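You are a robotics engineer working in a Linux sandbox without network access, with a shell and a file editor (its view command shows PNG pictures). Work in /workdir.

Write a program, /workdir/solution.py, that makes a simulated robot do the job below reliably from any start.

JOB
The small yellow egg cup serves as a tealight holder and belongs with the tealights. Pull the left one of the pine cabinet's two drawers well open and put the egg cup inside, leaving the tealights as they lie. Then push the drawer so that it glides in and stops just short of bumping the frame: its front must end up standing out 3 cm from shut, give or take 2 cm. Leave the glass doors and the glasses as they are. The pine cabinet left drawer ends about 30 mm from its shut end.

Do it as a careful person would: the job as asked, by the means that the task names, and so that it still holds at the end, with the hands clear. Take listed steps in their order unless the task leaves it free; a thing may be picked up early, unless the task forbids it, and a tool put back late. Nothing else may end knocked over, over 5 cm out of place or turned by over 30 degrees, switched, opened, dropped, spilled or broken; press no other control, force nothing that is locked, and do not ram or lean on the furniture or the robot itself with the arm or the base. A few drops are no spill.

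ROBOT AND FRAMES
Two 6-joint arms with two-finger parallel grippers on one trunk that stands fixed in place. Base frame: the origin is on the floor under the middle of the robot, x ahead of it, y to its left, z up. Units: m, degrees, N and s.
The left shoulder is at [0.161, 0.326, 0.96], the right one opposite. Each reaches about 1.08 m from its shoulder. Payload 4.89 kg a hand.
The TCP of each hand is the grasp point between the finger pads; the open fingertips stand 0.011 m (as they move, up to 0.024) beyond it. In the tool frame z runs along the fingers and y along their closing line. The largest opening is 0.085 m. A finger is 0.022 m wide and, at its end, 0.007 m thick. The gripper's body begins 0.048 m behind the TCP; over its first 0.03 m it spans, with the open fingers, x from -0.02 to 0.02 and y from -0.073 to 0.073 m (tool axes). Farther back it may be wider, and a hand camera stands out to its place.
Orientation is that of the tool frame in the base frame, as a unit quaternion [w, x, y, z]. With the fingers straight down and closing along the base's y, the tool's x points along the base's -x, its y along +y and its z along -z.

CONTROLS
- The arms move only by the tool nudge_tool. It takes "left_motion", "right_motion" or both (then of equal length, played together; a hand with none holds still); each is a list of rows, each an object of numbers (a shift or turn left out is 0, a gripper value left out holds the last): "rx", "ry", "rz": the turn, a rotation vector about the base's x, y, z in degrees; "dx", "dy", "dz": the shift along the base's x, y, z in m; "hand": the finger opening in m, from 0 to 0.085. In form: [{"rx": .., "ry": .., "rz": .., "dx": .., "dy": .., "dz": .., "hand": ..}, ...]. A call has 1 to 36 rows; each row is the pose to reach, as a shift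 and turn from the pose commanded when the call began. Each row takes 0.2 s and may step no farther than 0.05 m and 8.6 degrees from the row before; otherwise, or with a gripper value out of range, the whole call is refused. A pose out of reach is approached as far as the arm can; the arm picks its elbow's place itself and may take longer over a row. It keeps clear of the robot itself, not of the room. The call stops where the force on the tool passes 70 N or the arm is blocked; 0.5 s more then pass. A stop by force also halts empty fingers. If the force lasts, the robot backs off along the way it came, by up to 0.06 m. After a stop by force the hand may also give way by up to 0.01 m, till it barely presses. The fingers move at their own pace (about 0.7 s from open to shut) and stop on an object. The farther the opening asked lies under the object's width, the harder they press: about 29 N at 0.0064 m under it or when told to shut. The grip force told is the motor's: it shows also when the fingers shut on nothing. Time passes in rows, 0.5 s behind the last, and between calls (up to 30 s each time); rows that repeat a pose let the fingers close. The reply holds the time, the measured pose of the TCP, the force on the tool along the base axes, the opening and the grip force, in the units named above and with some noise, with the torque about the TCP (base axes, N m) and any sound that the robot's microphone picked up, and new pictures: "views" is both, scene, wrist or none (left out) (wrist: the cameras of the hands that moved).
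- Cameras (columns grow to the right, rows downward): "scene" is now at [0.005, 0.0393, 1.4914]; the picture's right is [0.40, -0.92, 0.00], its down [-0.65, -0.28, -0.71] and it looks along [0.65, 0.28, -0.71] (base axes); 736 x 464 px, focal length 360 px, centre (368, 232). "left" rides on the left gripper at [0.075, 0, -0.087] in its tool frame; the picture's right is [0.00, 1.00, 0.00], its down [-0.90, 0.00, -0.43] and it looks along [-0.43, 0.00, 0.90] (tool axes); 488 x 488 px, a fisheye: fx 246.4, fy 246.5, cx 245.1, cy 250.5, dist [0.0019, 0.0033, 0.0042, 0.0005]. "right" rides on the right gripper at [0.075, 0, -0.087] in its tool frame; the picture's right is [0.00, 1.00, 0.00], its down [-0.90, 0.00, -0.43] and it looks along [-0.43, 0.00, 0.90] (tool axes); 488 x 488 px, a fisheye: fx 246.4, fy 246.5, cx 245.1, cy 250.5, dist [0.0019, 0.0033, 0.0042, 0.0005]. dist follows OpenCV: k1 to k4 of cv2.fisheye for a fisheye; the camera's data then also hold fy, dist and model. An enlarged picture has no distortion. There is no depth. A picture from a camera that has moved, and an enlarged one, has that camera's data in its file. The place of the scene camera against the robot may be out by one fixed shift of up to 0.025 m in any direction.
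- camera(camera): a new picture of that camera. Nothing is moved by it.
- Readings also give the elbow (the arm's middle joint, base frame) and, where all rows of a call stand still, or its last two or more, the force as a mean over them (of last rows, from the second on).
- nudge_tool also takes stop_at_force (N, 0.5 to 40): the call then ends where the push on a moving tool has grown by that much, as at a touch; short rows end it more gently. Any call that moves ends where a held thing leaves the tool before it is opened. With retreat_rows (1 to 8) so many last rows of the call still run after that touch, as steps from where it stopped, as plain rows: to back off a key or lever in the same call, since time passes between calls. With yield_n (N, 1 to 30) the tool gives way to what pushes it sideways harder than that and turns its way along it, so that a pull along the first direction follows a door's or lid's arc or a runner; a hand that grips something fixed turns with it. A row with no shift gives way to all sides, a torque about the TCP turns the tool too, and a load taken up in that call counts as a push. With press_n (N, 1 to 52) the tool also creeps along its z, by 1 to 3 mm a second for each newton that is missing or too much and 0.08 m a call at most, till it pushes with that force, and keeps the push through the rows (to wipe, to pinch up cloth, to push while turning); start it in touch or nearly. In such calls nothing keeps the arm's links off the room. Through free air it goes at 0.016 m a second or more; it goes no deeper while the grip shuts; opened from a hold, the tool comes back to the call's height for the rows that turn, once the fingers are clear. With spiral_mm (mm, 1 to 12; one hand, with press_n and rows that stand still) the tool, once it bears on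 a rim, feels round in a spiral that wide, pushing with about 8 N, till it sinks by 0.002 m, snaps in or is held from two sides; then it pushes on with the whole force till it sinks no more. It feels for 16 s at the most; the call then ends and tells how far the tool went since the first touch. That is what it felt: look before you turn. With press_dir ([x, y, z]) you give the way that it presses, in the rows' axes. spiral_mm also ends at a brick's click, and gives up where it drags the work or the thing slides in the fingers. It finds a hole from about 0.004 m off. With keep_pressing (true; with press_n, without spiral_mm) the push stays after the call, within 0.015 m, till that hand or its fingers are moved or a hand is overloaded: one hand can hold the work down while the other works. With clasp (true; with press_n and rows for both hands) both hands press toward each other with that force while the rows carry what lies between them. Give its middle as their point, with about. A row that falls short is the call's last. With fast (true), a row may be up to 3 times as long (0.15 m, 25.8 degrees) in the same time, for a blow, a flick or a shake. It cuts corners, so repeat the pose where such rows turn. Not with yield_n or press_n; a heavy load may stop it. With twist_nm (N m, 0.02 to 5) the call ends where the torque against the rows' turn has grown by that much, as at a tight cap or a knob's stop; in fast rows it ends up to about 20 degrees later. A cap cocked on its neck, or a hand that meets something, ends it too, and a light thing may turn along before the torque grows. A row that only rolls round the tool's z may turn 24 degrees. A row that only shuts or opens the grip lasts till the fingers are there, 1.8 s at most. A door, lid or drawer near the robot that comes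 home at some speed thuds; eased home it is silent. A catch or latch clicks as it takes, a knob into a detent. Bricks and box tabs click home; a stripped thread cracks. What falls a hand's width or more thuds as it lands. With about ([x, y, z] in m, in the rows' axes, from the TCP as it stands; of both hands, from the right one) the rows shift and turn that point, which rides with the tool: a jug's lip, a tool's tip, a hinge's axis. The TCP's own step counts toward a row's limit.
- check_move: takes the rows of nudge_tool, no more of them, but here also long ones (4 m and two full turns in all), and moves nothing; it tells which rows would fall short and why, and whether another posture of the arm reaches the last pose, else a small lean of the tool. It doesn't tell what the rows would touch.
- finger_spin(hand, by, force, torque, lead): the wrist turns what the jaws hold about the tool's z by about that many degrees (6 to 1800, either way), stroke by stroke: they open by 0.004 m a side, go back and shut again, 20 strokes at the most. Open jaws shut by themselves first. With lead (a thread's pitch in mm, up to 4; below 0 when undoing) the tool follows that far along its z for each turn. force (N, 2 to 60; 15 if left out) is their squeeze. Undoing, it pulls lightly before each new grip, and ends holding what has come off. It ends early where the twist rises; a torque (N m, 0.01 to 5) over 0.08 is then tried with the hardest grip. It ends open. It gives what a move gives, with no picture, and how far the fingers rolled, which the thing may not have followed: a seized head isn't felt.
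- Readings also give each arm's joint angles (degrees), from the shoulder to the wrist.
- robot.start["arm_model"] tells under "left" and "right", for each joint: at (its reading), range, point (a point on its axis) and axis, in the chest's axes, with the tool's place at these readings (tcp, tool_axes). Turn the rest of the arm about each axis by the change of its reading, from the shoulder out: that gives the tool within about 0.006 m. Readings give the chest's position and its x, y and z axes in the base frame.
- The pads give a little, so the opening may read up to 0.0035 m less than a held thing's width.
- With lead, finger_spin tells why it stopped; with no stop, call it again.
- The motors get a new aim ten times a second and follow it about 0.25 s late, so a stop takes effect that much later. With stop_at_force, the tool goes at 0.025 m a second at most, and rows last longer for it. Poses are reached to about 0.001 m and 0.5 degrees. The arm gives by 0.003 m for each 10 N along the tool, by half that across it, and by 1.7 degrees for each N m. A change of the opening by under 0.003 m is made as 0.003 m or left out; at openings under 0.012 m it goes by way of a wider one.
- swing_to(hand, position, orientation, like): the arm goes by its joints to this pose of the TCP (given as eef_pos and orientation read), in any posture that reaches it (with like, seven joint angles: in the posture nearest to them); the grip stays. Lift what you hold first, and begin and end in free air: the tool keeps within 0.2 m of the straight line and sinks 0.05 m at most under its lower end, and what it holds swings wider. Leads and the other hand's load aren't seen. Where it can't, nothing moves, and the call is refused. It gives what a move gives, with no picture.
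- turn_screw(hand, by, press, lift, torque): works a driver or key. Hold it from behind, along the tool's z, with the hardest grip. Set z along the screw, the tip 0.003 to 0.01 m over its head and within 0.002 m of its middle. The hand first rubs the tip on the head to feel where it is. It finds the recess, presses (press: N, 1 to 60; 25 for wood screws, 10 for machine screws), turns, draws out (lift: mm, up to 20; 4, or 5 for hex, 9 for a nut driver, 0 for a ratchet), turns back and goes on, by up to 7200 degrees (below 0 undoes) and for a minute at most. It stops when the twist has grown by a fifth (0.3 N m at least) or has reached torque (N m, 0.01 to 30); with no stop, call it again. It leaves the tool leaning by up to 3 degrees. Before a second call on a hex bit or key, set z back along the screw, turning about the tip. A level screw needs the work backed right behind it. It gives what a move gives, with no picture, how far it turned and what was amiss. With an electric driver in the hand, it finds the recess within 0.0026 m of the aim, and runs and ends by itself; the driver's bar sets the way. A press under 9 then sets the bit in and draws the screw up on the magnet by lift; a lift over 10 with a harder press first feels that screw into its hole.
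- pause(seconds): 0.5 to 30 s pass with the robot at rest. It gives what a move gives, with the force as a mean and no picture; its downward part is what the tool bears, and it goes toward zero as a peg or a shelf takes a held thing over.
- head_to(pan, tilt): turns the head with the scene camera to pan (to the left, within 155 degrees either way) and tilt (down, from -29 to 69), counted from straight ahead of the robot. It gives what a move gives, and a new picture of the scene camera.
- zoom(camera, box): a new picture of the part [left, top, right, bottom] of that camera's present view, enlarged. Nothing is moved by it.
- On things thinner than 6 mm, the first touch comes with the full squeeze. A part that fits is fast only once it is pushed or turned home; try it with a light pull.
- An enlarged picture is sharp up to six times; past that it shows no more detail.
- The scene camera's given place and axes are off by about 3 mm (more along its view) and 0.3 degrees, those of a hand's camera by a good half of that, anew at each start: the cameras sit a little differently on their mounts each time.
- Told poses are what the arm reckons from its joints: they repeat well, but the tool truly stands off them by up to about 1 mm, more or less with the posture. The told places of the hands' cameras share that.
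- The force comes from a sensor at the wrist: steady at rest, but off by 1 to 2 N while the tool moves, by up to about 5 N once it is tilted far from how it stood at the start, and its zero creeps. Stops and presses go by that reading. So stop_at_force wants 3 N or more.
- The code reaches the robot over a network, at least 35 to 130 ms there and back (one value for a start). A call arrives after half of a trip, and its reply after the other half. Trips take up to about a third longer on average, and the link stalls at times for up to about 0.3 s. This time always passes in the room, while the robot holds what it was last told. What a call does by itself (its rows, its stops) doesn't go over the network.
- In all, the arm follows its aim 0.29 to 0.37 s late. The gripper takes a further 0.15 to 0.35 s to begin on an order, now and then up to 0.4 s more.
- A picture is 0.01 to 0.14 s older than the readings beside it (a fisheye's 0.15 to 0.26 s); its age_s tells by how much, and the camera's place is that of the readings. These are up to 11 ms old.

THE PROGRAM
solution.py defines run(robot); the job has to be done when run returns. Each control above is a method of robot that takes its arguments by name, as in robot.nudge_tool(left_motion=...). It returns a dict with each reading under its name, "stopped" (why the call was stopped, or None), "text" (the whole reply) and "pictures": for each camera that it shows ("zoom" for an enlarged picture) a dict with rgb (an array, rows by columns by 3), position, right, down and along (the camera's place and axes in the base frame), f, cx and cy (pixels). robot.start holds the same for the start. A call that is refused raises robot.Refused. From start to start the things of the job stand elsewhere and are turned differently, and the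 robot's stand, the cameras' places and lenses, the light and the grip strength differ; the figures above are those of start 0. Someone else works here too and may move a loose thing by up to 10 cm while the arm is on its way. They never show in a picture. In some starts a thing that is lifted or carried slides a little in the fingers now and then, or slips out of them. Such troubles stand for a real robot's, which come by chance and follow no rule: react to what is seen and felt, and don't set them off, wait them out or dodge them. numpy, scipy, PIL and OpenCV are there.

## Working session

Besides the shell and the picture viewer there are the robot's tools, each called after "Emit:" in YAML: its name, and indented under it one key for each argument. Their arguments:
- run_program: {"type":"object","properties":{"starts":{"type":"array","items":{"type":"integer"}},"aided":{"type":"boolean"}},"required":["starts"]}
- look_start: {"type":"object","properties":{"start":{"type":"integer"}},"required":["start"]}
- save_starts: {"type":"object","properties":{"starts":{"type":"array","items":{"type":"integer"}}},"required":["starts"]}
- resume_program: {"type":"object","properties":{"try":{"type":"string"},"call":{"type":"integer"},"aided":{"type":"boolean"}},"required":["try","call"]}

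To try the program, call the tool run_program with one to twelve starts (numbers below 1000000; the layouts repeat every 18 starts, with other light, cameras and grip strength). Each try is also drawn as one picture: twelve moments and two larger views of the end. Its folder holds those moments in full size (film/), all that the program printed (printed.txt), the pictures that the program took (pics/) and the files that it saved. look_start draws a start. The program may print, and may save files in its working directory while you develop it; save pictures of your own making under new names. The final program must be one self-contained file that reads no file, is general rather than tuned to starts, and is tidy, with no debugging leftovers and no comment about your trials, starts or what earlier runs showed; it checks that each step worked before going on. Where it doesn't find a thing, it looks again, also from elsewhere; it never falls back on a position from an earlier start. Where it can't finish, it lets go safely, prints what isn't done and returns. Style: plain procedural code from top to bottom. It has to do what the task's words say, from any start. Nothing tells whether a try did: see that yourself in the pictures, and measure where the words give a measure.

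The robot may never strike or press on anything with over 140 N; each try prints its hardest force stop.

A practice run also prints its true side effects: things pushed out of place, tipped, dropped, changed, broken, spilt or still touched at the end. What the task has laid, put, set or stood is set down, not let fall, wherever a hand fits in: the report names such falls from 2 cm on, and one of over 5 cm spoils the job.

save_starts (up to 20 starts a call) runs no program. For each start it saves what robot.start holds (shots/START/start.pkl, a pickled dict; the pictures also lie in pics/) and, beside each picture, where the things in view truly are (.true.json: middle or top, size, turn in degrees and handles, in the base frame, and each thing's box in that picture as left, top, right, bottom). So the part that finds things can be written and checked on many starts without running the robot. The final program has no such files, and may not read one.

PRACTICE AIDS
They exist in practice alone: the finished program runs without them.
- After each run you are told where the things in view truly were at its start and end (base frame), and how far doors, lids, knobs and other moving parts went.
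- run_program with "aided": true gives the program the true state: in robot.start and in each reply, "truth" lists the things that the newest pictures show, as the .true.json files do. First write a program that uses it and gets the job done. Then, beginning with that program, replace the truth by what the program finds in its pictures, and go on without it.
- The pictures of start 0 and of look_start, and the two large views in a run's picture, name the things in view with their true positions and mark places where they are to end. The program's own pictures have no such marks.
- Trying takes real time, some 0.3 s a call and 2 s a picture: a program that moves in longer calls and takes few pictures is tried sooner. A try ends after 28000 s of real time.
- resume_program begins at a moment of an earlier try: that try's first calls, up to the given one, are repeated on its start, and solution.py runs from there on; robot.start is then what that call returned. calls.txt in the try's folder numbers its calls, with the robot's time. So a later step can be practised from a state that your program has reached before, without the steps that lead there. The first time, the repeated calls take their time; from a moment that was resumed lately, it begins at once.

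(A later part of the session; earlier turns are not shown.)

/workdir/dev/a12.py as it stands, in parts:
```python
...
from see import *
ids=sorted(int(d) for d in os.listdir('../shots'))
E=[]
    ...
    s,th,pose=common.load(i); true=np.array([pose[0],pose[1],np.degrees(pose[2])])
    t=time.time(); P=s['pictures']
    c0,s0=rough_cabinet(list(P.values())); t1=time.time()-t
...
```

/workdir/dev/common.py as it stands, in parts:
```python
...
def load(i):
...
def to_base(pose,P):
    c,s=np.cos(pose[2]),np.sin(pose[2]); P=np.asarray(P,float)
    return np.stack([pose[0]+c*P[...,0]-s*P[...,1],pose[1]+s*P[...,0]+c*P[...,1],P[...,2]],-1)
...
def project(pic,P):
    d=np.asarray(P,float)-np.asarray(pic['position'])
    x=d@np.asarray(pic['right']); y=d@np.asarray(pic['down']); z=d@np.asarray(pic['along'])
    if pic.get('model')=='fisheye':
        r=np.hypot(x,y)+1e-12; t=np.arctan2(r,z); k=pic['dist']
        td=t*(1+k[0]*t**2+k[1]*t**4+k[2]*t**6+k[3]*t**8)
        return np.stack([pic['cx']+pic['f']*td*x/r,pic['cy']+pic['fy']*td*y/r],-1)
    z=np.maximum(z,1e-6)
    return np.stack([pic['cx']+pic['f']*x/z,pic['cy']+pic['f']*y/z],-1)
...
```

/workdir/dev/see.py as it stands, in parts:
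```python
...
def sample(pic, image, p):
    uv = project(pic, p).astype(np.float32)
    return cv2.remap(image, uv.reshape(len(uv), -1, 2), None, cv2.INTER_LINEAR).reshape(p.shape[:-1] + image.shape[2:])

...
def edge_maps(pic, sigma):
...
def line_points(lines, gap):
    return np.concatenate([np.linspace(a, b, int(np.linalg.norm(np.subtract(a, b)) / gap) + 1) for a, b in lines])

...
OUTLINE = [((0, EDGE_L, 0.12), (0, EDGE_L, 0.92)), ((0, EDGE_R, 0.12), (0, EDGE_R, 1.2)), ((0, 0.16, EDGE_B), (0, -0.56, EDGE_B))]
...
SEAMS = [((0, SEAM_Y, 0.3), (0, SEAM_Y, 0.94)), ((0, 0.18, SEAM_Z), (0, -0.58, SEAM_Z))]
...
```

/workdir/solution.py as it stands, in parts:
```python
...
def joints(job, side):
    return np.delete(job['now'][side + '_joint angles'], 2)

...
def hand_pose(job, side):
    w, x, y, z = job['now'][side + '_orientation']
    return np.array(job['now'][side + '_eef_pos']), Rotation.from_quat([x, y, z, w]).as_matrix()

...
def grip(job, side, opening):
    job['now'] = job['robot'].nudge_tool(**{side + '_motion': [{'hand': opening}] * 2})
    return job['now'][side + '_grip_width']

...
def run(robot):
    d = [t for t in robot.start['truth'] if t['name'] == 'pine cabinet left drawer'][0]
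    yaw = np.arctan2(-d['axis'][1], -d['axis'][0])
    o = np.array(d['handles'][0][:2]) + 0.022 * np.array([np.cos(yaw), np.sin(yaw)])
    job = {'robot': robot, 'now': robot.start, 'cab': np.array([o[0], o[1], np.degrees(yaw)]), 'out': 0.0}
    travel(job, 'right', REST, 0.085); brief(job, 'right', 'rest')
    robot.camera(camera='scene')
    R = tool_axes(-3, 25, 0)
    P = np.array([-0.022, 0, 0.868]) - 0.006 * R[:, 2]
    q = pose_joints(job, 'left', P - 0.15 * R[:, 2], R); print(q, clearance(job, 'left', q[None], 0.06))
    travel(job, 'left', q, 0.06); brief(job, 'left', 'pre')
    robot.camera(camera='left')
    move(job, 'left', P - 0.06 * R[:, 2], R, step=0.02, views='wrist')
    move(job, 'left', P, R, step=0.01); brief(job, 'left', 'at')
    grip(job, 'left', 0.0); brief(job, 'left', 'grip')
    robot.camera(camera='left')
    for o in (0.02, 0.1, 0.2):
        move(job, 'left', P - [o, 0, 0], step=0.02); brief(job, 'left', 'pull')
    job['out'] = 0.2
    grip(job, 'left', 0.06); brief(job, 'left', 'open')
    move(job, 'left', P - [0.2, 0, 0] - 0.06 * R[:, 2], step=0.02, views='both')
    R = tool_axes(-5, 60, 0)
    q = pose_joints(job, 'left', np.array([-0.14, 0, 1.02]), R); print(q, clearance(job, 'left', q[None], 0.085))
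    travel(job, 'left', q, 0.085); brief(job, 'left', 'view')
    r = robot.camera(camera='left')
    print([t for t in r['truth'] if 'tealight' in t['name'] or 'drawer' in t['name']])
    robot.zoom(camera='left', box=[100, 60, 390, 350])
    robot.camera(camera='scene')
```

```bash
cd /workdir/dev; cat > a13.py <<'E'
import common, os, see
from see import *
ids=sorted(int(d) for d in os.listdir('../shots'))
np.set_printoptions(suppress=True,precision=1,linewidth=150)
lines=[(0,OUTLINE[0],1),(0,OUTLINE[1],1),(0,OUTLINE[2],2),(1,SEAMS[0],1),(1,SEAMS[1],2)]
offs=np.arange(-.03,.0301,.0005)
for mid in (0,0.5):
    see.PIXEL_MIDDLE=mid
    res={}
    for i in ids:
        s,th,pose=common.load(i); true=np.array([pose[0],pose[1],np.degrees(pose[2])])
        for c in ['left','right']:
            pic=s['pictures'][c]; maps=edge_maps(pic,1.0)
            for k,(m,l,ax) in enumerate(lines):
                P=line_points([l],.015)[None]+offs[:,None,None]*np.eye(3)[ax]
                r=sample(pic,maps[m],to_base(true,P)).mean(-1)
                res.setdefault((c,'A' if abs(true[2])<5 else 'B'),{}).setdefault(k,[]).append(offs[r.argmax()]*1000)
    for key,v in res.items(): print(mid,key,np.array([np.median(v[k]) for k in range(5)]),np.array([np.std(v[k]) for k in range(5)]))
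E
python3 a13.py
```

```text
0 ('left', 'A') [  3.    0.5 -10.   -2.    0.5] [ 3.1  7.9 14.7  1.9 12. ]
0 ('right', 'A') [  0.   -2.5 -24.5  -1.   -1. ] [ 7.4  2.7 13.6  2.2  7.3]
0 ('left', 'B') [  3.   -2.  -23.   -3.5   2. ] [ 3.6  4.3 10.   2.5  3. ]
0 ('right', 'B') [-3.  -1.  -8.5 -4.   3.5] [10.   2.2 16.4  4.4  6.8]
0.5 ('left', 'A') [3.5 7.5 5.  0.  3. ] [ 3.1  8.6 16.3  2.  11.4]
0.5 ('right', 'A') [-2.5 -0.5 -9.  -0.5  2.5] [ 7.6  2.7 16.3  2.2  7.1]
0.5 ('left', 'B') [  5.5   1.  -22.5  -1.5   2. ] [ 3.5  4.3 10.3  2.5  3.1]
0.5 ('right', 'B') [ 1.5  0.5 -9.5 -2.   5. ] [10.3  2.1 16.7  4.4  6.6]
```

```bash
cd /workdir/dev; cat > main.py <<'E'
"""Put the yellow egg cup into the pine cabinet's left drawer and leave the drawer 3 cm out.

Places are in the cabinet's frame unless said otherwise: its origin is on the floor under the
middle of the left drawer's shut front, x runs into the cabinet, y to the left and z up.
Its pose (x, y, yaw in the base frame) is found in the pictures. Units: m and degrees.
"""
import cv2
import numpy as np
from scipy.spatial.transform import Rotation, Slerp

# The arms. The right one is the mirror image of the left one.
UP = np.array([0.0, 0.0, 1.0])
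SHOULDER = np.array([0.06, 0.42, 0.96])
UPPER_ARM, FOREARM, WRIST_ASIDE, WRIST_OUT, TOOL = 0.425, 0.392, 0.134, 0.1, 0.242
JOINT_LOW = np.array([-165, -90, 18, -60, 12, -171])
JOINT_HIGH = np.array([165, 107, 158, 265, 165, 171])
JOINT_WEIGHT = np.array([1, 1, 0.8, 0.5, 0.5, 0.2])
FOLDED = np.array([40.0, -30, 75, 45, 90, 0])
MIRROR = {'left': np.array([1.0, 1, 1]), 'right': np.array([1.0, -1, 1])}
OTHER = {'left': 'right', 'right': 'left'}
CAMERA = np.array([0.075, 0, -0.087])
WIDE = 0.085

# The job's things.
KNOB, KNOB_WIDTH = np.array([-0.022, 0, 0.868]), 0.028
SHELF_Z, DRAWER_Z = 0.96, 0.817
CUP_FOOT, CUP_RIM, CUP_HEIGHT = 0.020, 0.023, 0.042
TEALIGHT_RADIUS, TEALIGHT_HEIGHT = 0.019, 0.016
WELL_OPEN, END_OUT = 0.205, 0.03
GRIP_HEIGHT, RELEASE, LIFT = 0.035, 0.062, 0.012

# Obstacles as boxes (low corner, high corner).
CABINET_BOXES = np.array([
    [0.022, -0.6, 0.0, 0.35, 0.2, 0.96],        # carcass up to the bottom shelf
    [0.0, -0.6, 0.0, 0.35, 0.2, 0.787],         # lower doors
    [0.0, -0.6, 0.0, 0.35, -0.2, 2.1],          # right drawer and right glass door
    [-0.03, -0.245, 1.285, 0.0, -0.215, 1.315],  # their knobs
    [-0.03, -0.415, 0.853, 0.0, -0.385, 0.883],
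    [0.02, -0.3, 0.96, 0.35, -0.18, 1.2],       # wine glasses
    [0.0, 0.175, 0.95, 0.35, 0.2, 2.1],         # left wall
    [0.035, -0.2, 1.198, 0.35, 0.2, 2.1],       # upper shelves
    [0.33, -2.0, 0.0, 0.5, 0.2, 2.1],           # back wall
    [-0.4, 0.176, 0.948, 0.0, 0.23, 2.1],       # open glass door
    [-0.3, 0.23, 0.0, 0.35, 0.9, 2.1]])         # fridge
DRAWER_BOXES = np.array([
    [0.0, -0.199, 0.787, 0.018, 0.199, 0.949],  # front
    [0.0, -0.17, 0.787, 0.3, 0.17, 0.817],      # floor and walls
    [0.0, -0.17, 0.787, 0.3, -0.155, 0.922],
    [0.0, 0.155, 0.787, 0.3, 0.17, 0.922],
    [0.0, -0.17, 0.787, 0.033, 0.17, 0.922],
    [-0.029, -0.014, 0.854, 0.0, 0.014, 0.882]])  # knob
ROBOT_BOXES = np.array([                        # base frame
    [-0.12, -0.59, 0.0, 0.19, 0.59, 0.8],       # plate, mast and head
    [-0.1, -0.03, 0.8, -0.04, 0.03, 1.45],
    [-0.13, -0.09, 1.4, 0.04, 0.09, 1.6],
    [-2, -2, 0, -0.38, 2, 3],                   # the unseen room behind and beside the robot
    [-2, 0.73, 0, 0.1, 2, 3],
    [-2, -2, 0, 0.1, -0.73, 3]])
LEAST_GAP, GOOD_GAP = 0.008, 0.03

# Lines of the cabinet's front: its outline, with the way out of the wood, and its dark seams.
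OUTLINE = [((0, 0.201, 0.12), (0, 0.201, 0.76)), ((0, -0.599, 0.12), (0, -0.599, 1.2)),
           ((0, 0.16, 0.068), (0, -0.56, 0.068))]
OUTWARD = np.array([(0, 1, 0), (0, -1, 0), (-0.5, 0, -0.8)])
SEAMS = [((0, -0.2, 0.3), (0, -0.2, 0.94)), ((0, 0.18, 0.7875), (0, -0.58, 0.7875))]


class Unfinished(Exception):
    """A step can't be done; the message says which."""


# ---------------------------------------------------------------- geometry

def dot(a, b):
    return (a * b).sum(-1, keepdims=True)


def grid(*values):
    """All combinations of the values, one in each row."""
    return np.stack(np.meshgrid(*values, indexing='ij'), -1).reshape(-1, len(values)).astype(float)


def turn(axis, degrees):
    angles = np.asarray(degrees, float)
    return Rotation.from_euler(axis, angles.reshape(-1, 1), degrees=True).as_matrix().reshape(angles.shape + (3, 3))


def tool_axes(yaw, dip, roll=0.0):
    """The axes (columns) of a tool that heads to yaw and dips down; at roll 0 its camera is on top."""
    return turn('z', yaw) @ turn('y', 90.0 + dip) @ turn('z', 180.0 + roll)


def to_cabinet(cabinet, points):
    return (np.asarray(points) - cabinet * [1, 1, 0]) @ turn('z', cabinet[2])


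def to_base(cabinet, points):
    """With several cabinet poses, the points are placed once for each."""
    origin = cabinet * [1, 1, 0]
    return np.asarray(points) @ turn('z', -cabinet[..., 2]) + (origin[:, None] if cabinet.ndim > 1 else origin)


def line_points(lines, gap):
    return np.concatenate([np.linspace(a, b, int(np.linalg.norm(np.subtract(a, b)) / gap) + 1) for a, b in lines])


def circle(radius, z, count=24):
    angles = np.linspace(0, 2 * np.pi, count, endpoint=False)
    return np.stack([radius * np.cos(angles), radius * np.sin(angles), np.full(count, z)], 1)


# ---------------------------------------------------------------- the arms and what they may meet

def arm_links(side, q):
    """TCP, tool axes and link places in the base frame at the joint angles q."""
    a1, a2, a3, a4, a5, a6 = np.moveaxis(np.radians(q)[..., None], -2, 0)
    ahead = np.concatenate([np.cos(a1), -np.sin(a1), 0 * a1], -1)
    aside = np.cross(UP, ahead)
    elbow = SHOULDER + UPPER_ARM * (np.sin(a2) * ahead + np.cos(a2) * UP)
    wrist = elbow + FOREARM * (np.sin(a2 + a3) * ahead + np.cos(a2 + a3) * UP)
    link = np.cos(a2 + a3 - a4) * ahead - np.sin(a2 + a3 - a4) * UP
    centre = wrist - WRIST_ASIDE * aside + WRIST_OUT * link
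    z = np.sin(a5) * np.cross(aside, link) - np.cos(a5) * aside
    x = np.sin(a6) * np.cross(z, link) - np.cos(a6) * link
    x, z, *places = (v * MIRROR[side] for v in (x, z, SHOULDER + 0 * z, elbow, wrist, centre, aside, link))
    return places[3] + TOOL * z, np.stack([x, np.cross(z, x), z], -1), places


def joints_for(job, side, tcp, axes):
    """Joint angles for tool poses, with the elbow up and the wrist unflipped; NaN out of reach."""
    axes = turn('z', job['cabinet'][2]) @ axes
    x, z = axes[..., 0] * MIRROR[side], axes[..., 2] * MIRROR[side]
    centre = to_base(job['cabinet'], tcp) * MIRROR[side] - TOOL * z - SHOULDER
    cx, cy = centre[..., :1], centre[..., 1:2]
    with np.errstate(invalid='ignore', divide='ignore'):
        a1 = -np.arctan2(cy, cx) - np.arcsin(WRIST_ASIDE / np.hypot(cx, cy))
        ahead = np.concatenate([np.cos(a1), -np.sin(a1), 0 * a1], -1)
        aside = np.cross(UP, ahead)
        link = np.cross(z, aside)
        link /= np.sqrt(dot(link, link))
        far, high = dot(centre - WRIST_OUT * link, ahead), dot(centre - WRIST_OUT * link, UP)
        a3 = np.arccos((far ** 2 + high ** 2 - UPPER_ARM ** 2 - FOREARM ** 2) / (2 * UPPER_ARM * FOREARM))
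        a2 = np.arctan2(far, high) - np.arctan2(FOREARM * np.sin(a3), UPPER_ARM + FOREARM * np.cos(a3))
        a4 = a2 + a3 + np.arctan2(dot(link, UP), dot(link, ahead))
        a5 = np.arccos(-dot(z, aside))
        a6 = np.arctan2(dot(np.cross(z, link), x), -dot(link, x))
    q = np.degrees(np.concatenate([a1, a2, a3, a4, a5, a6], -1))
    q[..., 3] = (q[..., 3] + 75) % 360 - 75
    return q


def fingertip(opening):
    """How far the fingertips stand beyond the TCP."""
    return 0.011 + 0.013 * np.sqrt(1 - min(1.0, opening / WIDE) ** 2)


def hand_balls(opening):
    """Balls (x, y, z, radius in the tool frame) that cover the hand and its camera."""
    half, tip = opening / 2, fingertip(opening)
    balls = [(0, 0, z, 0.041) for z in (-0.095, -0.12, -0.15, -0.18)]
    balls += [(0, 0, z, 0.045) for z in (-0.21, -0.235, -0.255)]
    balls += [(0.08, 0, -0.098, 0.024), (0.058, 0, -0.115, 0.015)]
    for s in (-1, 1):
        balls += [(0, s * 0.018, -0.068, 0.024), (0, s * 0.05, -0.075, 0.02),
                  (0, s * (0.031 + 0.55 * half), tip - 0.062, 0.02), (0, s * (half + 0.013), tip - 0.045, 0.017),
                  (0, s * (half + 0.005), tip - 0.025, 0.012)]
        balls += [(x, s * (half + 0.004), tip - 0.005, 0.006) for x in (-0.006, 0.006)]
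    return np.array(balls)


def arm_balls(side, q, opening):
    """Balls that cover an arm: centres, radii and parts (0 upper arm, 1 forearm, 2 wrist, 3 hand)."""
    tcp, axes, (shoulder, elbow, wrist, centre, aside, link) = arm_links(side, q)
    tubes = [(shoulder - 0.1 * UP, shoulder + 0.02 * UP, 2, 0.062, 0),
             (shoulder - 0.1 * aside, shoulder - 0.155 * aside, 2, 0.062, 0),
             (shoulder - 0.138 * aside, elbow - 0.138 * aside, 9, 0.054, 0),
             (elbow - 0.155 * aside, elbow - 0.01 * aside, 4, 0.062, 1),
             (elbow - 0.007 * aside, wrist - 0.007 * aside, 11, 0.044, 1),
             (wrist + 0.012 * aside, wrist - 0.13 * aside, 5, 0.045, 2),
             (centre - 0.115 * link, centre - 0.03 * link, 4, 0.045, 2)]
    hand = hand_balls(opening)
    centres = [np.linspace(a, b, count, axis=-2) for a, b, count, _, _ in tubes]
    centres.append(tcp[..., None, :] + hand[:, :3] @ np.swapaxes(axes, -1, -2))
    radii, parts = np.array([tube[3:] for tube in tubes for _ in range(tube[2])] + [(r, 3) for r in hand[:, 3]]).T
    return np.concatenate(centres, -2), radii, parts


def box_gap(points, boxes):
    """Distance from each point to the nearest box, below zero inside one."""
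    beyond = np.maximum(boxes[:, :3] - points[..., None, :], points[..., None, :] - boxes[:, 3:])
    return (np.linalg.norm(np.maximum(beyond, 0), axis=-1) + np.minimum(beyond.max(-1), 0)).min(-1)


def ball_gap(centres, radii, centres2, radii2):
    """Least distance between two sets of balls."""
    flipped = np.swapaxes(centres2, -1, -2)
    square = dot(centres, centres) + (flipped ** 2).sum(-2, keepdims=True) - 2 * centres @ flipped
    return (np.sqrt(np.maximum(square, 0)) - radii[:, None] - radii2).min((-1, -2))


def joints(job, side):
    return np.delete(job['now'][side + '_joint angles'], 2)


def clearance(job, side, q, opening, out=None, working=False, other=None):
    """Least gap between the arm and anything else at the joint angles q; -1 out of range.

    out is how far the drawer stands out and other is the other arm's posture, if not as now.
    A working hand is meant to have its fingertips at a surface or at the knob.
    """
    out = np.broadcast_to(job['out'] if out is None else out, q.shape[:-1]).ravel()
    flat = q.reshape(-1, 6)
    gaps = np.full(len(flat), -1.0)
    other_arm = arm_balls(OTHER[side], joints(job, OTHER[side]) if other is None else other, WIDE)[:2]
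    drawer = DRAWER_BOXES[:-1] if working else DRAWER_BOXES
    in_range = np.flatnonzero(((flat >= JOINT_LOW) & (flat <= JOINT_HIGH)).all(-1))
    for start in range(0, len(in_range), 300):
        rows = in_range[start:start + 300]
        p, r, part = arm_balls(side, flat[rows], opening)
        c = to_cabinet(job['cabinet'], p)
        room = np.minimum(box_gap(c, CABINET_BOXES), box_gap(c + out[rows, None, None] * [1, 0, 0], drawer)) - r
        gaps[rows] = np.min([
            (room + 0.02 * (working & (r < 0.013))).min(-1),
            (box_gap(p[:, 4:], ROBOT_BOXES) - r[4:]).min(-1),
            ball_gap(p, r, *other_arm) - 0.008,
            ball_gap(p[:, part == 0], r[part == 0], p[:, part >= 2], r[part >= 2]) - 0.005,
            ball_gap(p[:, part == 1], r[part == 1], p[:, part == 3], r[part == 3]) + 0.005], 0)
    return gaps.reshape(q.shape[:-1])


def way_gaps(job, side, tcps, axes, opening, **options):
    """Least gap so far at each pose (columns) along each of several ways (rows), and the joint angles."""
    q = joints_for(job, side, tcps, axes)
    gaps = clearance(job, side, q, opening, **options)
    gaps[:, 1:][np.abs(np.diff(q, axis=1)).max(-1) > 60] = -1
    return np.minimum.accumulate(gaps, axis=1), q


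def merit(job, side, gaps, q):
    """A wide gap counts most; a posture near the present one settles ties."""
    return np.minimum(gaps, GOOD_GAP) - 1e-5 * np.nan_to_num(np.abs(q - joints(job, side)).sum(-1))


def route(job, side, goal, opening):
    """A clear joint path to the goal, grown as random trees from both ends and then shortened."""
    ends = np.clip([joints(job, side), goal], JOINT_LOW, JOINT_HIGH)
    end_gaps = clearance(job, side, ends, opening)

    def distance(a, b):
        return np.linalg.norm((a - b) * JOINT_WEIGHT, axis=-1)

    def line(a, b):
        return np.linspace(a, b, int(distance(a, b) / 1.5) + 2)

    def clear_run(a, b):
        q = line(a, b)
        needed = np.minimum(GOOD_GAP, (end_gaps - 0.002 + 0.0005 * distance(q[:, None], ends)).min(-1))
        clear = clearance(job, side, q, opening) >= needed
        return q[:max(1, np.cumprod(clear).sum())], clear.all()

    random = np.random.default_rng(0)
    trees = [[[ends[0]]], [[ends[1]]]]
    halves, joined = [[ends[0]], [ends[1]]], clear_run(*ends)[1]
    for count in range(1500):
        if joined:
            break
        aim = np.clip(random.uniform(ends.min(0) - 50, ends.max(0) + 50), JOINT_LOW, JOINT_HIGH)
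        for k in (count % 2, 1 - count % 2):
            branch = trees[k][distance(np.array([b[-1] for b in trees[k]]), aim).argmin()]
            run, joined = clear_run(branch[-1], aim)
            aim = run[-1] if joined else run[int(0.7 * (len(run) - 1))]
            halves[k] = branch + [aim]
            trees[k].append(halves[k])
    if not joined:
        return None
    corners = halves[0] + halves[1][::-1]
    path = np.concatenate([line(a, b) for a, b in zip(corners, corners[1:])])
    for _ in range(60):
        i, j = np.sort(random.integers(len(path), size=2))
        run, clear = clear_run(path[i], path[j])
        if clear and len(run) <= j - i + 1:
            path = np.concatenate([path[:i], run, path[j + 1:]])
    return path


# ---------------------------------------------------------------- moving

def base_pose(job, side):
    w, x, y, z = job['now'][side + '_orientation']
    return np.array(job['now'][side + '_eef_pos']), Rotation.from_quat([x, y, z, w]).as_matrix()


def hand_pose(job, side):
    tcp, axes = base_pose(job, side)
    return to_cabinet(job['cabinet'], tcp), turn('z', -job['cabinet'][2]) @ axes


def follow(job, side, tcps, axes, step, **options):
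    """Lead the tool along base-frame poses, easing in and out. True if it got to the end unhindered."""
    turns = Rotation.from_matrix(axes)
    lengths = np.maximum(np.linalg.norm(np.diff(tcps, axis=0), axis=1) / step,
                         np.degrees((turns[1:] * turns[:-1].inv()).magnitude()) / 7)
    marks = np.concatenate([[0], np.cumsum(lengths + 1e-6)])
    calls = int(marks[-1] / 22) + 1
    for call in range(calls):
        t = np.linspace(0, 1, int(1.5 * marks[-1] / calls) + 3)[1:]
        at = np.minimum(marks[-1], marks[-1] * (call + t * t * (3 - 2 * t)) / calls)
        tcp, now_axes = base_pose(job, side)
        shifts = np.stack([np.interp(at, marks, column) for column in tcps.T], 1) - tcp
        rolls = (Slerp(marks, turns)(at) * Rotation.from_matrix(now_axes).inv()).as_rotvec(degrees=True)
        rows = [dict(zip(('dx', 'dy', 'dz', 'rx', 'ry', 'rz'), row)) for row in np.hstack([shifts, rolls]).tolist()]
        job['now'] = job['robot'].nudge_tool(**{side + '_motion': rows}, **options)
        if job['now']['stopped'] or np.linalg.norm(base_pose(job, side)[0] - tcp - shifts[-1]) > 0.008:
            return False
    return True


def move(job, side, tcp, axes=None, step=0.02, **options):
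    """Move the tool in a straight line."""
    start, start_axes = base_pose(job, side)
    end_axes = start_axes if axes is None else turn('z', job['cabinet'][2]) @ axes
    return follow(job, side, np.array([start, to_base(job['cabinet'], tcp)]), np.array([start_axes, end_axes]),
                  step, **options)


def grip(job, side, opening):
    """Send the fingers to an opening and tell where they came to rest."""
    if abs(job['now'][side + '_grip_width'] - opening) > 0.002:
        job['now'] = job['robot'].nudge_tool(**{side + '_motion': [{'hand': opening}] * 2})
    return job['now'][side + '_grip_width']


def travel(job, side, goal):
    """Bring an empty hand to the joint angles goal, round all obstacles."""
    for _ in range(3):
        if np.abs(joints(job, side) - goal).max() < 1:
            return
        path = route(job, side, goal, job['now'][side + '_grip_width'])
        if path is not None and follow(job, side, *arm_links(side, path)[:2], 0.04):
            return
    raise Unfinished(f'the {side} arm finds no clear way')


def take_turn(job, side, opening):
    """Fold the other arm out of the way and ready this hand."""
    travel(job, OTHER[side], FOLDED)
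    grip(job, side, opening)


# ---------------------------------------------------------------- seeing

def picture(job, camera):
    job['now'] = {**job['now'], **job['robot'].camera(camera=camera)}
    return job['now']['pictures'][camera]


def camera_axes(pic):
    return np.array([pic['right'], pic['down'], pic['along']])


def project(pic, points):
    """Pixel places of base-frame points."""
    x, y, z = np.moveaxis((points - pic['position']) @ camera_axes(pic).T, -1, 0)
    if pic.get('model') == 'fisheye':
        radius = np.hypot(x, y) + 1e-9
        angle = np.arctan2(radius, z)
        scale = angle * np.polyval([*pic['dist'][::-1], 1], angle ** 2) / radius
    else:
        scale = 1 / np.maximum(z, 1e-3)
    return np.stack([pic['cx'] + pic['f'] * scale * x, pic['cy'] + pic.get('fy', pic['f']) * scale * y], -1) - 0.5


def sample(pic, image, points):
    """The image's values at base-frame points, zero outside the picture."""
    places = project(pic, points).astype(np.float32).reshape(len(points), -1, 2)
    return cv2.remap(image, places, None, cv2.INTER_LINEAR).reshape(points.shape[:-1] + image.shape[2:])


def blur(image, sigma):
    return cv2.GaussianBlur(image.astype(np.float32), (0, 0), sigma)


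def woodiness(pic):
    red, _, blue = np.moveaxis(blur(pic['rgb'], 0.7), -1, 0)
    return np.clip(((red - blue) / (red + blue + 10) - 0.15) / 0.3, 0, 1)


def edge_maps(pic, sigma):
    """How much each pixel looks like the wood's outline, and like a dark seam in the wood."""
    wood = woodiness(pic)
    soft = blur(wood, sigma)
    outline = np.hypot(cv2.Sobel(soft, -1, 1, 0), cv2.Sobel(soft, -1, 0, 1)) * sigma / 3
    dark = cv2.morphologyEx(np.log(blur(pic['rgb'][..., 0], 0.6) + 10), cv2.MORPH_BLACKHAT, np.ones((5, 5)))
    return outline, blur(np.clip(dark / 0.3, 0, 1) * (blur(wood, 3) > 0.7), sigma) * sigma


def poses_round(cabinet, step):
    return cabinet + grid(*[np.arange(-5, 6)] * 3) * [step, step, 130 * step]


def rough_cabinet(pics):
    """The cabinet pose that puts wood inside its outline and none outside, and how many edges agree."""
    poses = grid(np.arange(0.3, 1.15, 0.04), np.arange(-0.7, 0.9, 0.04), np.arange(-90, 91, 6))
    for width, step in ((0.07, 0.015), (0.03, 0.006), (0.015, 0.0)):
        score = np.zeros(len(poses))
        for pic in pics:
            wood = woodiness(pic)
            for line, outward in zip(OUTLINE, OUTWARD):
                for aside in (outward * width, outward * width / 2):
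                    inner, outer = (sample(pic, wood, to_base(poses, line_points([line], 0.07) + s * aside))
                                    for s in (-1, 1))
                    score += (inner - 1.5 * outer).mean(-1) / 2
        best = poses[score.argmax()]
        poses = poses_round(best, step)
    return best, score.max()


def fine_cabinet(pics, cabinet):
    """The nearby pose that lays the outline and the seams on the pictures' edges."""
    for sigma, step in ((3, 0.003), (1.5, 0.0015), (1, 0.0006)):
        poses = poses_round(cabinet, step)
        score = sum(sample(pic, image, to_base(poses, line_points(lines, 0.015))).sum(-1)
                    for pic in pics for image, lines in zip(edge_maps(pic, sigma), (OUTLINE, SEAMS)))
        cabinet = poses[score.argmax()]
    return cabinet


def yellow_patches(pic):
    """The convex outlines of the yellow patches in a picture."""
    red, green, blue = np.moveaxis(blur(pic['rgb'], 0.8), -1, 0)
    mask = (green > 0.7 * red) & (green < 1.25 * red) & (blue < 0.5 * green - 2) & (green > 15)
    mask = cv2.morphologyEx(mask.astype(np.uint8), cv2.MORPH_OPEN, np.ones((3, 3)))
    mask = cv2.morphologyEx(mask, cv2.MORPH_CLOSE, np.ones((7, 7)))
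    contours = cv2.findContours(mask, cv2.RETR_EXTERNAL, cv2.CHAIN_APPROX_SIMPLE)[0]
    return [cv2.convexHull(c.astype(np.float32)) for c in contours if cv2.contourArea(c) > 60]


def middle(outline):
    moments = cv2.moments(outline)
    return np.array([moments['m10'], moments['m01']]) / moments['m00']


def cup_on(job, pic, feet):
    """Of the places feet, the one where a standing cup best covers a yellow patch, and the overlap."""
    shape = np.concatenate([circle(CUP_FOOT, 0), circle(CUP_RIM, CUP_HEIGHT)])
    centres = project(pic, to_base(job['cabinet'], feet + CUP_HEIGHT / 2 * UP))
    best = (None, 0.0)
    for patch in yellow_patches(pic):
        aim = middle(patch)
        for _ in range(3):
            foot = feet[np.linalg.norm(centres - aim, axis=1).argmin()]
            outline = cv2.convexHull(project(pic, to_base(job['cabinet'], foot + shape)).astype(np.float32))
            aim = project(pic, to_base(job['cabinet'], foot + CUP_HEIGHT / 2 * UP)) + middle(patch) - middle(outline)
        shared = cv2.intersectConvexConvex(patch, outline)[0]
        overlap = shared / (cv2.contourArea(patch) + cv2.contourArea(outline) - shared)
        if overlap > best[1]:
            best = (foot, overlap)
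    return best


def cup_on_shelf(job, pic):
    return cup_on(job, pic, grid(np.arange(0.025, 0.33, 0.001), np.arange(-0.2, 0.17, 0.001), [SHELF_Z]))


def cup_in_drawer(job, pic):
    return cup_on(job, pic, grid(np.arange(0.04, 0.29, 0.001) - job['out'], np.arange(-0.14, 0.14, 0.001), [DRAWER_Z]))


def find_tealights(job, pic):
    """The middles of the tealights' tops: rings of their size across which the colour changes."""
    xs, ys = np.arange(0.03, 0.28, 0.002) - job['out'], np.arange(-0.15, 0.15, 0.002)
    places = grid(xs, ys, [DRAWER_Z + TEALIGHT_HEIGHT])
    light = np.log(blur(pic['rgb'], 0.6) + 10)
    inner, outer = (sample(pic, light, to_base(job['cabinet'], places[:, None] + circle(TEALIGHT_RADIUS + d, 0)))
                    for d in (-0.004, 0.004))
    score = np.percentile(np.linalg.norm(inner - outer, axis=-1), 35, axis=-1)
    found = []
    while score.max() > 0.12:
        found.append(places[score.argmax()])
        log('tealight', found[-1] + [job['out'], 0, 0], score.max())
        score[np.linalg.norm(places - found[-1], axis=1) < 1.8 * TEALIGHT_RADIUS] = 0
    return np.array(found).reshape(-1, 3)


def look_at(job, side, target, dips, yaw=0):
    """A picture of the target from a clear place, taken over the fingertips of the open hand."""
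    yaws, dip, distance = grid(np.arange(-40, 51, 10), dips, [0.22, 0.26, 0.3]).T
    axes = tool_axes(yaws, dip)
    tcps = target - distance[:, None] * tool_axes(yaws, dip + 15)[..., 2] - axes @ CAMERA
    q = joints_for(job, side, tcps, axes)
    gaps = clearance(job, side, q, WIDE)
    best = (merit(job, side, gaps, q) - 1e-4 * np.abs(yaws - yaw) + 0.02 * distance).argmax()
    log('look', yaws[best], dip[best], distance[best], gaps[best], q[best])
    if gaps[best] < LEAST_GAP:
        raise Unfinished('there is no clear place to look from')
    travel(job, side, q[best])
    grip(job, side, WIDE)
    return picture(job, side)


def find_cabinet(job):
    pics = dict(job['robot'].start['pictures'])
    for pan in (None, 0, 35, -35):
        if pan is not None:
            job['now'] = job['robot'].head_to(pan=pan, tilt=45)
            pics[pan] = job['now']['pictures']['scene']
        cabinet, edges = rough_cabinet(pics.values())
        if edges > 2:
            job['views'] = [pics['left'], pics['right']]
            job['cabinet'] = fine_cabinet(job['views'], cabinet)
            log('cabinet', job['cabinet'], edges)
            return
    raise Unfinished('the cabinet is not in view')


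# ---------------------------------------------------------------- the drawer

def front_approaches():
    """Tool axes for work at the drawer's front, closing along it, and their slants from its normal."""
    slant, swing, roll = grid(np.arange(20, 71, 10), np.arange(-30, 106, 15), [0, 180]).T
    return turn('x', swing) @ tool_axes(0, slant, roll), slant + 0.1 * np.abs(swing) + 0.05 * roll


def plan_pull(job, goal):
    """The hand, its axes and the opening up to which it can pull the knob in one clear stroke."""
    axes, awkward = front_approaches()
    outs = np.linspace(job['out'], goal, 11)
    tcps = KNOB - outs[:, None] * [1, 0, 0] - 0.011 * axes[:, None, :, 2]
    plans = []
    for side in ('left', 'right'):
        options = dict(out=outs, working=True, other=FOLDED)
        gaps = way_gaps(job, side, tcps, axes[:, None], 0.05, **options)[0]
        backed, q = way_gaps(job, side, tcps - 0.05 * axes[:, None, :, 2], axes[:, None], 0.05, **options)
        gaps = np.minimum(gaps, backed)
        score = merit(job, side, gaps, q[:, :1]) - 1e-4 * awkward[:, None] + 0.15 * (outs - outs[0]) - (gaps < LEAST_GAP)
        score[:, -1] += 0.005
        way, end = np.unravel_index(score.argmax(), score.shape)
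        plans.append((score.max(), side, axes[way], outs[end], gaps[way, end], awkward[way]))
    _, side, axes, out, gap, awkward = max(plans, key=lambda plan: plan[0])
    log('pull', side, axes[:, 2], out, gap, awkward)
    if gap < LEAST_GAP or out - job['out'] < 0.005:
        raise Unfinished("no hand can reach the drawer's knob")
    return side, axes, out


def pull_drawer(job, goal):
    for _ in range(5):
        side, axes, out = plan_pull(job, goal)
        along = axes[:, 2]
        hold = KNOB - [job['out'], 0, 0] - 0.011 * along
        take_turn(job, side, 0.05)
        travel(job, side, joints_for(job, side, hold - 0.05 * along, axes))
        if job['out'] == 0:
            job['views'].append(picture(job, side))
            job['cabinet'] = fine_cabinet(job['views'], job['cabinet'])
            log('cabinet', job['cabinet'])
            move(job, side, hold - 0.05 * along, axes)
        if move(job, side, hold, axes, step=0.01, stop_at_force=10) and abs(grip(job, side, 0.0) - KNOB_WIDTH) < 0.005:
            start = hand_pose(job, side)[0]
            move(job, side, start - [out - job['out'], 0, 0], stop_at_force=25)
            job['out'] += start[0] - hand_pose(job, side)[0][0]
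        grip(job, side, 0.05)
        move(job, side, hand_pose(job, side)[0] - 0.05 * along)
        picture(job, side)
        log('out', job['out'])
        if job['out'] > goal - 0.01:
            return
    raise Unfinished('the drawer does not come out')


def plan_push(job):
    """The hand, its axes and the TCP's place with the shut fingertips at the shut drawer's front."""
    axes, awkward = front_approaches()
    way, y = grid(np.arange(len(axes)), [-0.13, -0.08, 0.08]).T
    axes, awkward = axes[way.astype(int)], awkward[way.astype(int)] + 50 * np.abs(y)
    tcps = np.stack([-0.011 * np.abs(axes[:, 0, 0]), y, np.full_like(y, 0.9)], 1) - fingertip(0) * axes[..., 2]
    outs = np.linspace(job['out'], END_OUT, 6)
    ways = tcps[:, None] - np.append(job['out'] + 0.03, outs)[:, None] * [1, 0, 0]
    plans = []
    for side in ('left', 'right'):
        gaps, q = way_gaps(job, side, ways, axes[:, None], 0.0, out=np.append(job['out'], outs), working=True, other=FOLDED)
        score = merit(job, side, gaps[:, -1], q[:, 0]) - 1e-4 * awkward
        plans.append((score.max(), side, axes[score.argmax()], tcps[score.argmax()], gaps[score.argmax(), -1]))
    _, side, axes, tcp, gap = max(plans, key=lambda plan: plan[0])
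    log('push', side, axes[:, 2], tcp, gap)
    if gap < LEAST_GAP:
        raise Unfinished("no hand can reach the drawer's front")
    return side, axes, tcp


def push_drawer(job):
    side, axes, tcp = plan_push(job)
    take_turn(job, side, 0.0)
    travel(job, side, joints_for(job, side, tcp - [job['out'] + 0.03, 0, 0], axes))
    move(job, side, tcp - [job['out'] + 0.003, 0, 0], axes)
    move(job, side, tcp - [END_OUT, 0, 0], axes)
    job['out'] = tcp[0] - hand_pose(job, side)[0][0]
    move(job, side, tcp - [job['out'] + 0.12, 0, 0], axes)
    picture(job, side)
    travel(job, side, FOLDED)
    picture(job, 'scene')


# ---------------------------------------------------------------- the egg cup

def drawer_spots(job, tealights):
    """Places on the drawer's floor, hand yaws and dips, and the room that cup and fingers have there."""
    x, y, yaw, dip = grid(np.arange(0.06 - job['out'], -0.019, 0.01), np.arange(-0.11, 0.111, 0.01),
                          np.arange(-45, 46, 15), np.arange(55, 76, 5)).T
    feet, axes = np.stack([x, y, np.full_like(x, DRAWER_Z)], 1), tool_axes(yaw, dip)
    room = np.full(len(feet), GOOD_GAP)
    for aside, ahead, radius in ((0, 0, CUP_RIM), (-0.036, 0.012, 0.012), (0.036, 0.012, 0.012)):
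        places = feet + axes @ [0, aside, ahead]
        for tealight in tealights:
            room = np.minimum(room, np.linalg.norm((places - tealight)[:, :2], axis=1) - radius - TEALIGHT_RADIUS)
    keep = room > LEAST_GAP
    return feet[keep], yaw[keep], dip[keep], room[keep]


def shelf_spots():
    """Places at the shelf's front, from where the cup can be taken steeply from above."""
    y, yaw, dip = grid([-0.04, -0.02, 0], np.arange(-30, 46, 10), np.arange(20, 56, 5)).T
    return np.stack([np.full_like(y, 0.06), y, np.full_like(y, SHELF_Z)], 1), yaw, dip, np.full_like(y, GOOD_GAP)


def plan_carry(job, side, cup, spots):
    """The best way to take the cup and set it on one of the spots without tilting it; None if there is none."""
    feet, yaws, dips, room = spots
    yaw, dip = grid(np.arange(-40, 51, 5), np.unique(dips)).T
    axes = tool_axes(yaw, dip)
    hold = cup + GRIP_HEIGHT * UP
    ways = np.stack([hold - 0.06 * axes[..., 2], hold - 0.03 * axes[..., 2], hold + 0 * axes[..., 2]], 1)
    gaps, q = way_gaps(job, side, ways, axes[:, None], WIDE, working=True)
    taking = merit(job, side, gaps[:, -1], q[:, 0])
    setting = np.minimum(room, clearance(job, side, joints_for(job, side, feet + GRIP_HEIGHT * UP, tool_axes(yaws, dips)),
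                                         RELEASE, working=True))
    pairs = np.array([(a, b) for d in np.unique(dips)
                      for a in np.argsort(-taking + (dip != d))[:8] for b in np.argsort(-setting + (dips != d))[:12]
                      if dip[a] == dips[b]]).reshape(-1, 2)
    if len(pairs) == 0:
        return None
    a, b = pairs.T
    lifted, low = hold + LIFT * UP, feet[b] + GRIP_HEIGHT * UP
    above = low * [1, 1, 0] + lifted * UP
    ways = np.concatenate([np.linspace(lifted, above, 5, axis=1), np.linspace(above, low, 4, axis=1)], 1)
    way_yaws = np.concatenate([np.linspace(yaw[a], yaws[b], 5, axis=1), np.tile(yaws[b, None], 4)], 1)
    carrying = way_gaps(job, side, ways, tool_axes(way_yaws, dips[b, None]), RELEASE, working=True)[0][:, -1]
    gap = np.min([gaps[a, -1], setting[b], carrying], 0)
    best = (gap + 0.2 * (taking[a] + setting[b]) - 2e-5 * np.abs(yaw[a] - yaws[b])).argmax()
    a, b = pairs[best]
    log('carry', yaw[a], dip[a], feet[b], yaws[b], 'gaps', gaps[a, -1], setting[b], room[b], carrying[best])
    return dict(axes=axes[a], foot=feet[b], end_axes=tool_axes(yaws[b], dips[b]), gap=gap[best])


def find_cup(job, side):
    for yaw, y in ((0, 0), (30, 0.08), (-30, -0.08)):
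        cup, overlap = cup_on_shelf(job, look_at(job, side, [0.14, y, SHELF_Z], [25, 35, 45], yaw))
        log('cup', cup, overlap)
        if overlap > 0.6:
            return cup
    raise Unfinished('the egg cup is not to be seen on the shelf')


def holds_cup(job, side):
    return 1.7 * CUP_FOOT < job['now'][side + '_grip_width'] < 2.3 * CUP_RIM


def take_cup(job, side, cup, axes):
    """Close on the cup, looking on the way whether it still stands there."""
    travel(job, side, joints_for(job, side, cup + GRIP_HEIGHT * UP - 0.06 * axes[:, 2], axes))
    grip(job, side, WIDE)
    for back in (0.03, 0.0):
        seen, overlap = cup_on_shelf(job, picture(job, side))
        log('cup', seen, overlap)
        if overlap < 0.6 or np.linalg.norm(seen - cup) > 0.012:
            return False
        if not move(job, side, seen + GRIP_HEIGHT * UP - back * axes[:, 2], axes, step=0.01):
            return False
    picture(job, side)
    grip(job, side, 0.03)
    return holds_cup(job, side)


def carry_cup(job, side, plan):
    """Lift the cup a little, bring it over its place and lower it till it is felt to stand."""
    lifted = hand_pose(job, side)[0] + LIFT * UP
    low = plan['foot'] + GRIP_HEIGHT * UP
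    legs = [(lifted, None), (low * [1, 1, 0] + lifted * UP, plan['end_axes']), (low + LIFT * UP, plan['end_axes'])]
    for tcp, axes in legs:
        if not move(job, side, tcp, axes) or not holds_cup(job, side):
            return False
        picture(job, side)
    move(job, side, low - 0.004 * UP, step=0.0015, stop_at_force=4)
    picture(job, side)
    return True


def let_go(job, side):
    tcp, axes = hand_pose(job, side)
    grip(job, side, max(RELEASE, job['now'][side + '_grip_width']))
    move(job, side, tcp - 0.06 * axes[:, 2])


def stow_cup(job):
    side = 'left'
    take_turn(job, side, 0.05)
    inside = [0.11 - job['out'], -0.01, DRAWER_Z]
    tealights = find_tealights(job, look_at(job, side, inside, [55, 60, 65]))
    for _ in range(6):
        cup = find_cup(job, side)
        plan = plan_carry(job, side, cup, drawer_spots(job, tealights))
        if plan is None or plan['gap'] < 0.012:
            plan = plan_carry(job, side, cup, shelf_spots())
        if plan is None or plan['gap'] < LEAST_GAP:
            raise Unfinished('the egg cup is out of reach')
        carried = take_cup(job, side, cup, plan['axes']) and carry_cup(job, side, plan)
        let_go(job, side)
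        if carried and plan['foot'][2] == DRAWER_Z:
            log('placed', *cup_in_drawer(job, look_at(job, side, inside, [55, 60, 65])))
            return
    raise Unfinished('the egg cup is not in the drawer')


def run(robot):
    job = {'robot': robot, 'now': robot.start, 'out': 0.0}
    try:
        find_cabinet(job)
        pull_drawer(job, WELL_OPEN)
        stow_cup(job)
        push_drawer(job)
    except (Unfinished, robot.Refused) as trouble:
        print('Not done:', trouble)
E
cat > devtail.py <<'E'

# ================= dev wrapper =================
_lines = []
def _fmt(v):
    if isinstance(v, np.ndarray): return '[' + ' '.join(f'{x:.4g}' for x in np.round(v.ravel(), 4)) + ']'
    if isinstance(v, float): return f'{v:.4g}'
    return str(v)
def log(*a):
    _lines.append(' '.join(_fmt(v) for v in a))

class _Spy:
    def __init__(self, robot):
        self._r = robot; self.start = robot.start; self.Refused = robot.Refused; self.n = 0; self.data = []
        self.data.append((0, 'start', {}, {k: v for k, v in robot.start.items() if k != 'pictures'}))
    def __getattr__(self, name):
        def call(**kw):
            self.n += 1
            try:
                r = getattr(self._r, name)(**kw)
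            except self.Refused as e:
                _lines.append(f'  #{self.n} {name} REFUSED {e}'); raise
            self.data.append((self.n, name, {k: v for k, v in kw.items() if 'motion' not in k}, {k: v for k, v in r.items() if k != 'pictures'}))
            if name == 'nudge_tool':
                s = 'left' if 'left_motion' in kw else 'right'
                extra = [l for l in r['text'].split('\n') if not any(l.startswith(k) for k in ('left_', 'right_', 'time_s', 'chest', 'head pan', 'left joints allow', 'right joints allow', 'truth'))]
                _lines.append(f"  #{self.n} t{r['time_s']} {s[0]} n{len(kw[s + '_motion'])} {r[s + '_eef_pos']} F{r[s + '_wrist_force']} w{r[s + '_grip_width']} {r['stopped'] or ''} {' | '.join(extra)[:300]}")
            else:
                _lines.append(f'  #{self.n} {name} {kw}')
            return r
        return call

_run = run
def run(robot):
    import pickle, traceback
    spy = _Spy(robot)
    try:
        _run(spy)
    except Exception:
        _lines.append(traceback.format_exc()); print('CRASH', traceback.format_exc()[-600:])
    open('log.txt', 'w').write('\n'.join(_lines) + '\n')
    pickle.dump(spy.data, open('data.pkl', 'wb'))
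E
cat > mk.sh <<'E'
cd /workdir/dev; cat main.py devtail.py > ../solution.py
E
cat > t_plan.py <<'E'
import common, sys, time, numpy as np
import main as m
m.log=lambda *a: print('   ',*[np.round(v,3) if isinstance(v,(float,np.ndarray)) else v for v in a])
tl=np.array([[.067,y,.833] for y in (.128,.066,.006,-.056,-.118)]+[[.13,y,.833] for y in (.125,.061,-.003)])
for i in map(int,sys.argv[1:]):
    s,th,pose=common.load(i); s=dict(s); t=time.time()
    job={'now':s,'cabinet':np.array([pose[0],pose[1],np.degrees(pose[2])]),'out':0.}
    print(i)
    while job['out']<.2: side,ax,job['out']=m.plan_pull(job,m.WELL_OPEN)
    s['right_joint angles']=np.insert(m.FOLDED,2,0)
    cup=m.to_cabinet(job['cabinet'],th['egg cup']['centre']); cup[2]=.96
    p=m.plan_carry(job,'left',cup,m.drawer_spots(job,tl-[job['out'],0,0]))
    if p is None or p['gap']<.012:
        p=m.plan_carry(job,'left',cup,m.shelf_spots())
        p=m.plan_carry(job,'left',p['foot'],m.drawer_spots(job,tl-[job['out'],0,0]))
    m.plan_push(job); print('    t',round(time.time()-t,1))
E
python3 t_plan.py 0 8 14 4 10 16
```

```text
0
    pull right [ 0.643  0.542 -0.542] 0.082 0.027 63.5
    pull right [ 0.342  0.664 -0.664] 0.205 0.017 83.5
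    carry 0.0 55.0 [-0.045 -0.07   0.817] -30.0 gaps 0.002 0.03 0.03 -0.005
    carry 25.0 30.0 [ 0.06 -0.04  0.96] 40.0 gaps 0.031 0.03 0.03 0.031
    carry -30.0 55.0 [-0.045 -0.07   0.817] -30.0 gaps 0.004 0.03 0.03 0.014
    push right [ 0.643  0.198 -0.74 ] [-0.024 -0.135  0.918] 0.02
    t 4.1
8
    pull right [ 0.5    0.612 -0.612] 0.205 0.011 73.5
    carry -30.0 55.0 [-0.045 -0.07   0.817] -30.0 gaps 0.004 0.03 0.03 0.013
    carry 30.0 35.0 [ 0.06 -0.04  0.96] 30.0 gaps 0.035 0.03 0.03 0.032
    carry -30.0 55.0 [-0.045 -0.07   0.817] -30.0 gaps 0.004 0.03 0.03 0.022
    push left [ 0.5    0.    -0.866] [-0.022  0.08   0.921] 0.015
    t 3.7
14
    pull left [ 0.342 -0.243 -0.908] 0.164 0.017 80.5
    pull right [ 0.342  0.814 -0.47 ] 0.205 0.017 85.0
    carry 0.0 55.0 [-0.045 -0.07   0.817] -30.0 gaps -0.011 0.03 0.03 -0.019
    carry 40.0 30.0 [ 0.06 -0.04  0.96] 40.0 gaps 0.031 0.03 0.03 0.031
    carry -30.0 55.0 [-0.045 -0.07   0.817] -30.0 gaps 0.004 0.03 0.03 0.031
    push right [ 0.5    0.224 -0.837] [-0.022 -0.135  0.92 ] 0.015
    t 4.1
4
    pull left [ 0.94   0.    -0.342] 0.205 0.029 29.0
    carry -10.0 55.0 [-0.045 -0.07   0.817] -30.0 gaps 0.004 0.03 0.03 0.014
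    carry 0.0 40.0 [ 0.06 -0.04  0.96] 0.0 gaps 0.03 0.03 0.03 0.03
    carry -25.0 55.0 [-0.045 -0.07   0.817] -30.0 gaps 0.004 0.03 0.03 0.018
    push right [ 0.866  0.    -0.5  ] [-0.026 -0.08   0.912] 0.021
    t 4.0
10
    pull left [ 0.94   0.    -0.342] 0.205 0.029 29.0
    carry -30.0 55.0 [-0.045 -0.07   0.817] -30.0 gaps -1.0 0.03 0.03 -1.0
    carry 0.0 30.0 [ 0.06 -0.02  0.96] 0.0 gaps 0.013 0.024 0.03 0.013
    carry -15.0 55.0 [-0.045 -0.07   0.817] -30.0 gaps 0.004 0.03 0.03 0.014
    push right [ 0.866 -0.129 -0.483] [-0.026 -0.077  0.912] 0.021
    t 3.9
16
    pull left [ 0.94   0.    -0.342] 0.205 0.029 29.0
    carry -15.0 55.0 [-0.045 -0.07   0.817] -30.0 gaps 0.004 0.027 0.03 0.013
    carry 0.0 35.0 [ 0.06 -0.04  0.96] 0.0 gaps 0.028 0.03 0.03 0.032
    carry -20.0 55.0 [-0.045 -0.07   0.817] -30.0 gaps 0.004 0.027 0.03 0.013
    push right [ 0.866 -0.25  -0.433] [-0.026 -0.074  0.91 ] 0.021
    t 4.3
```

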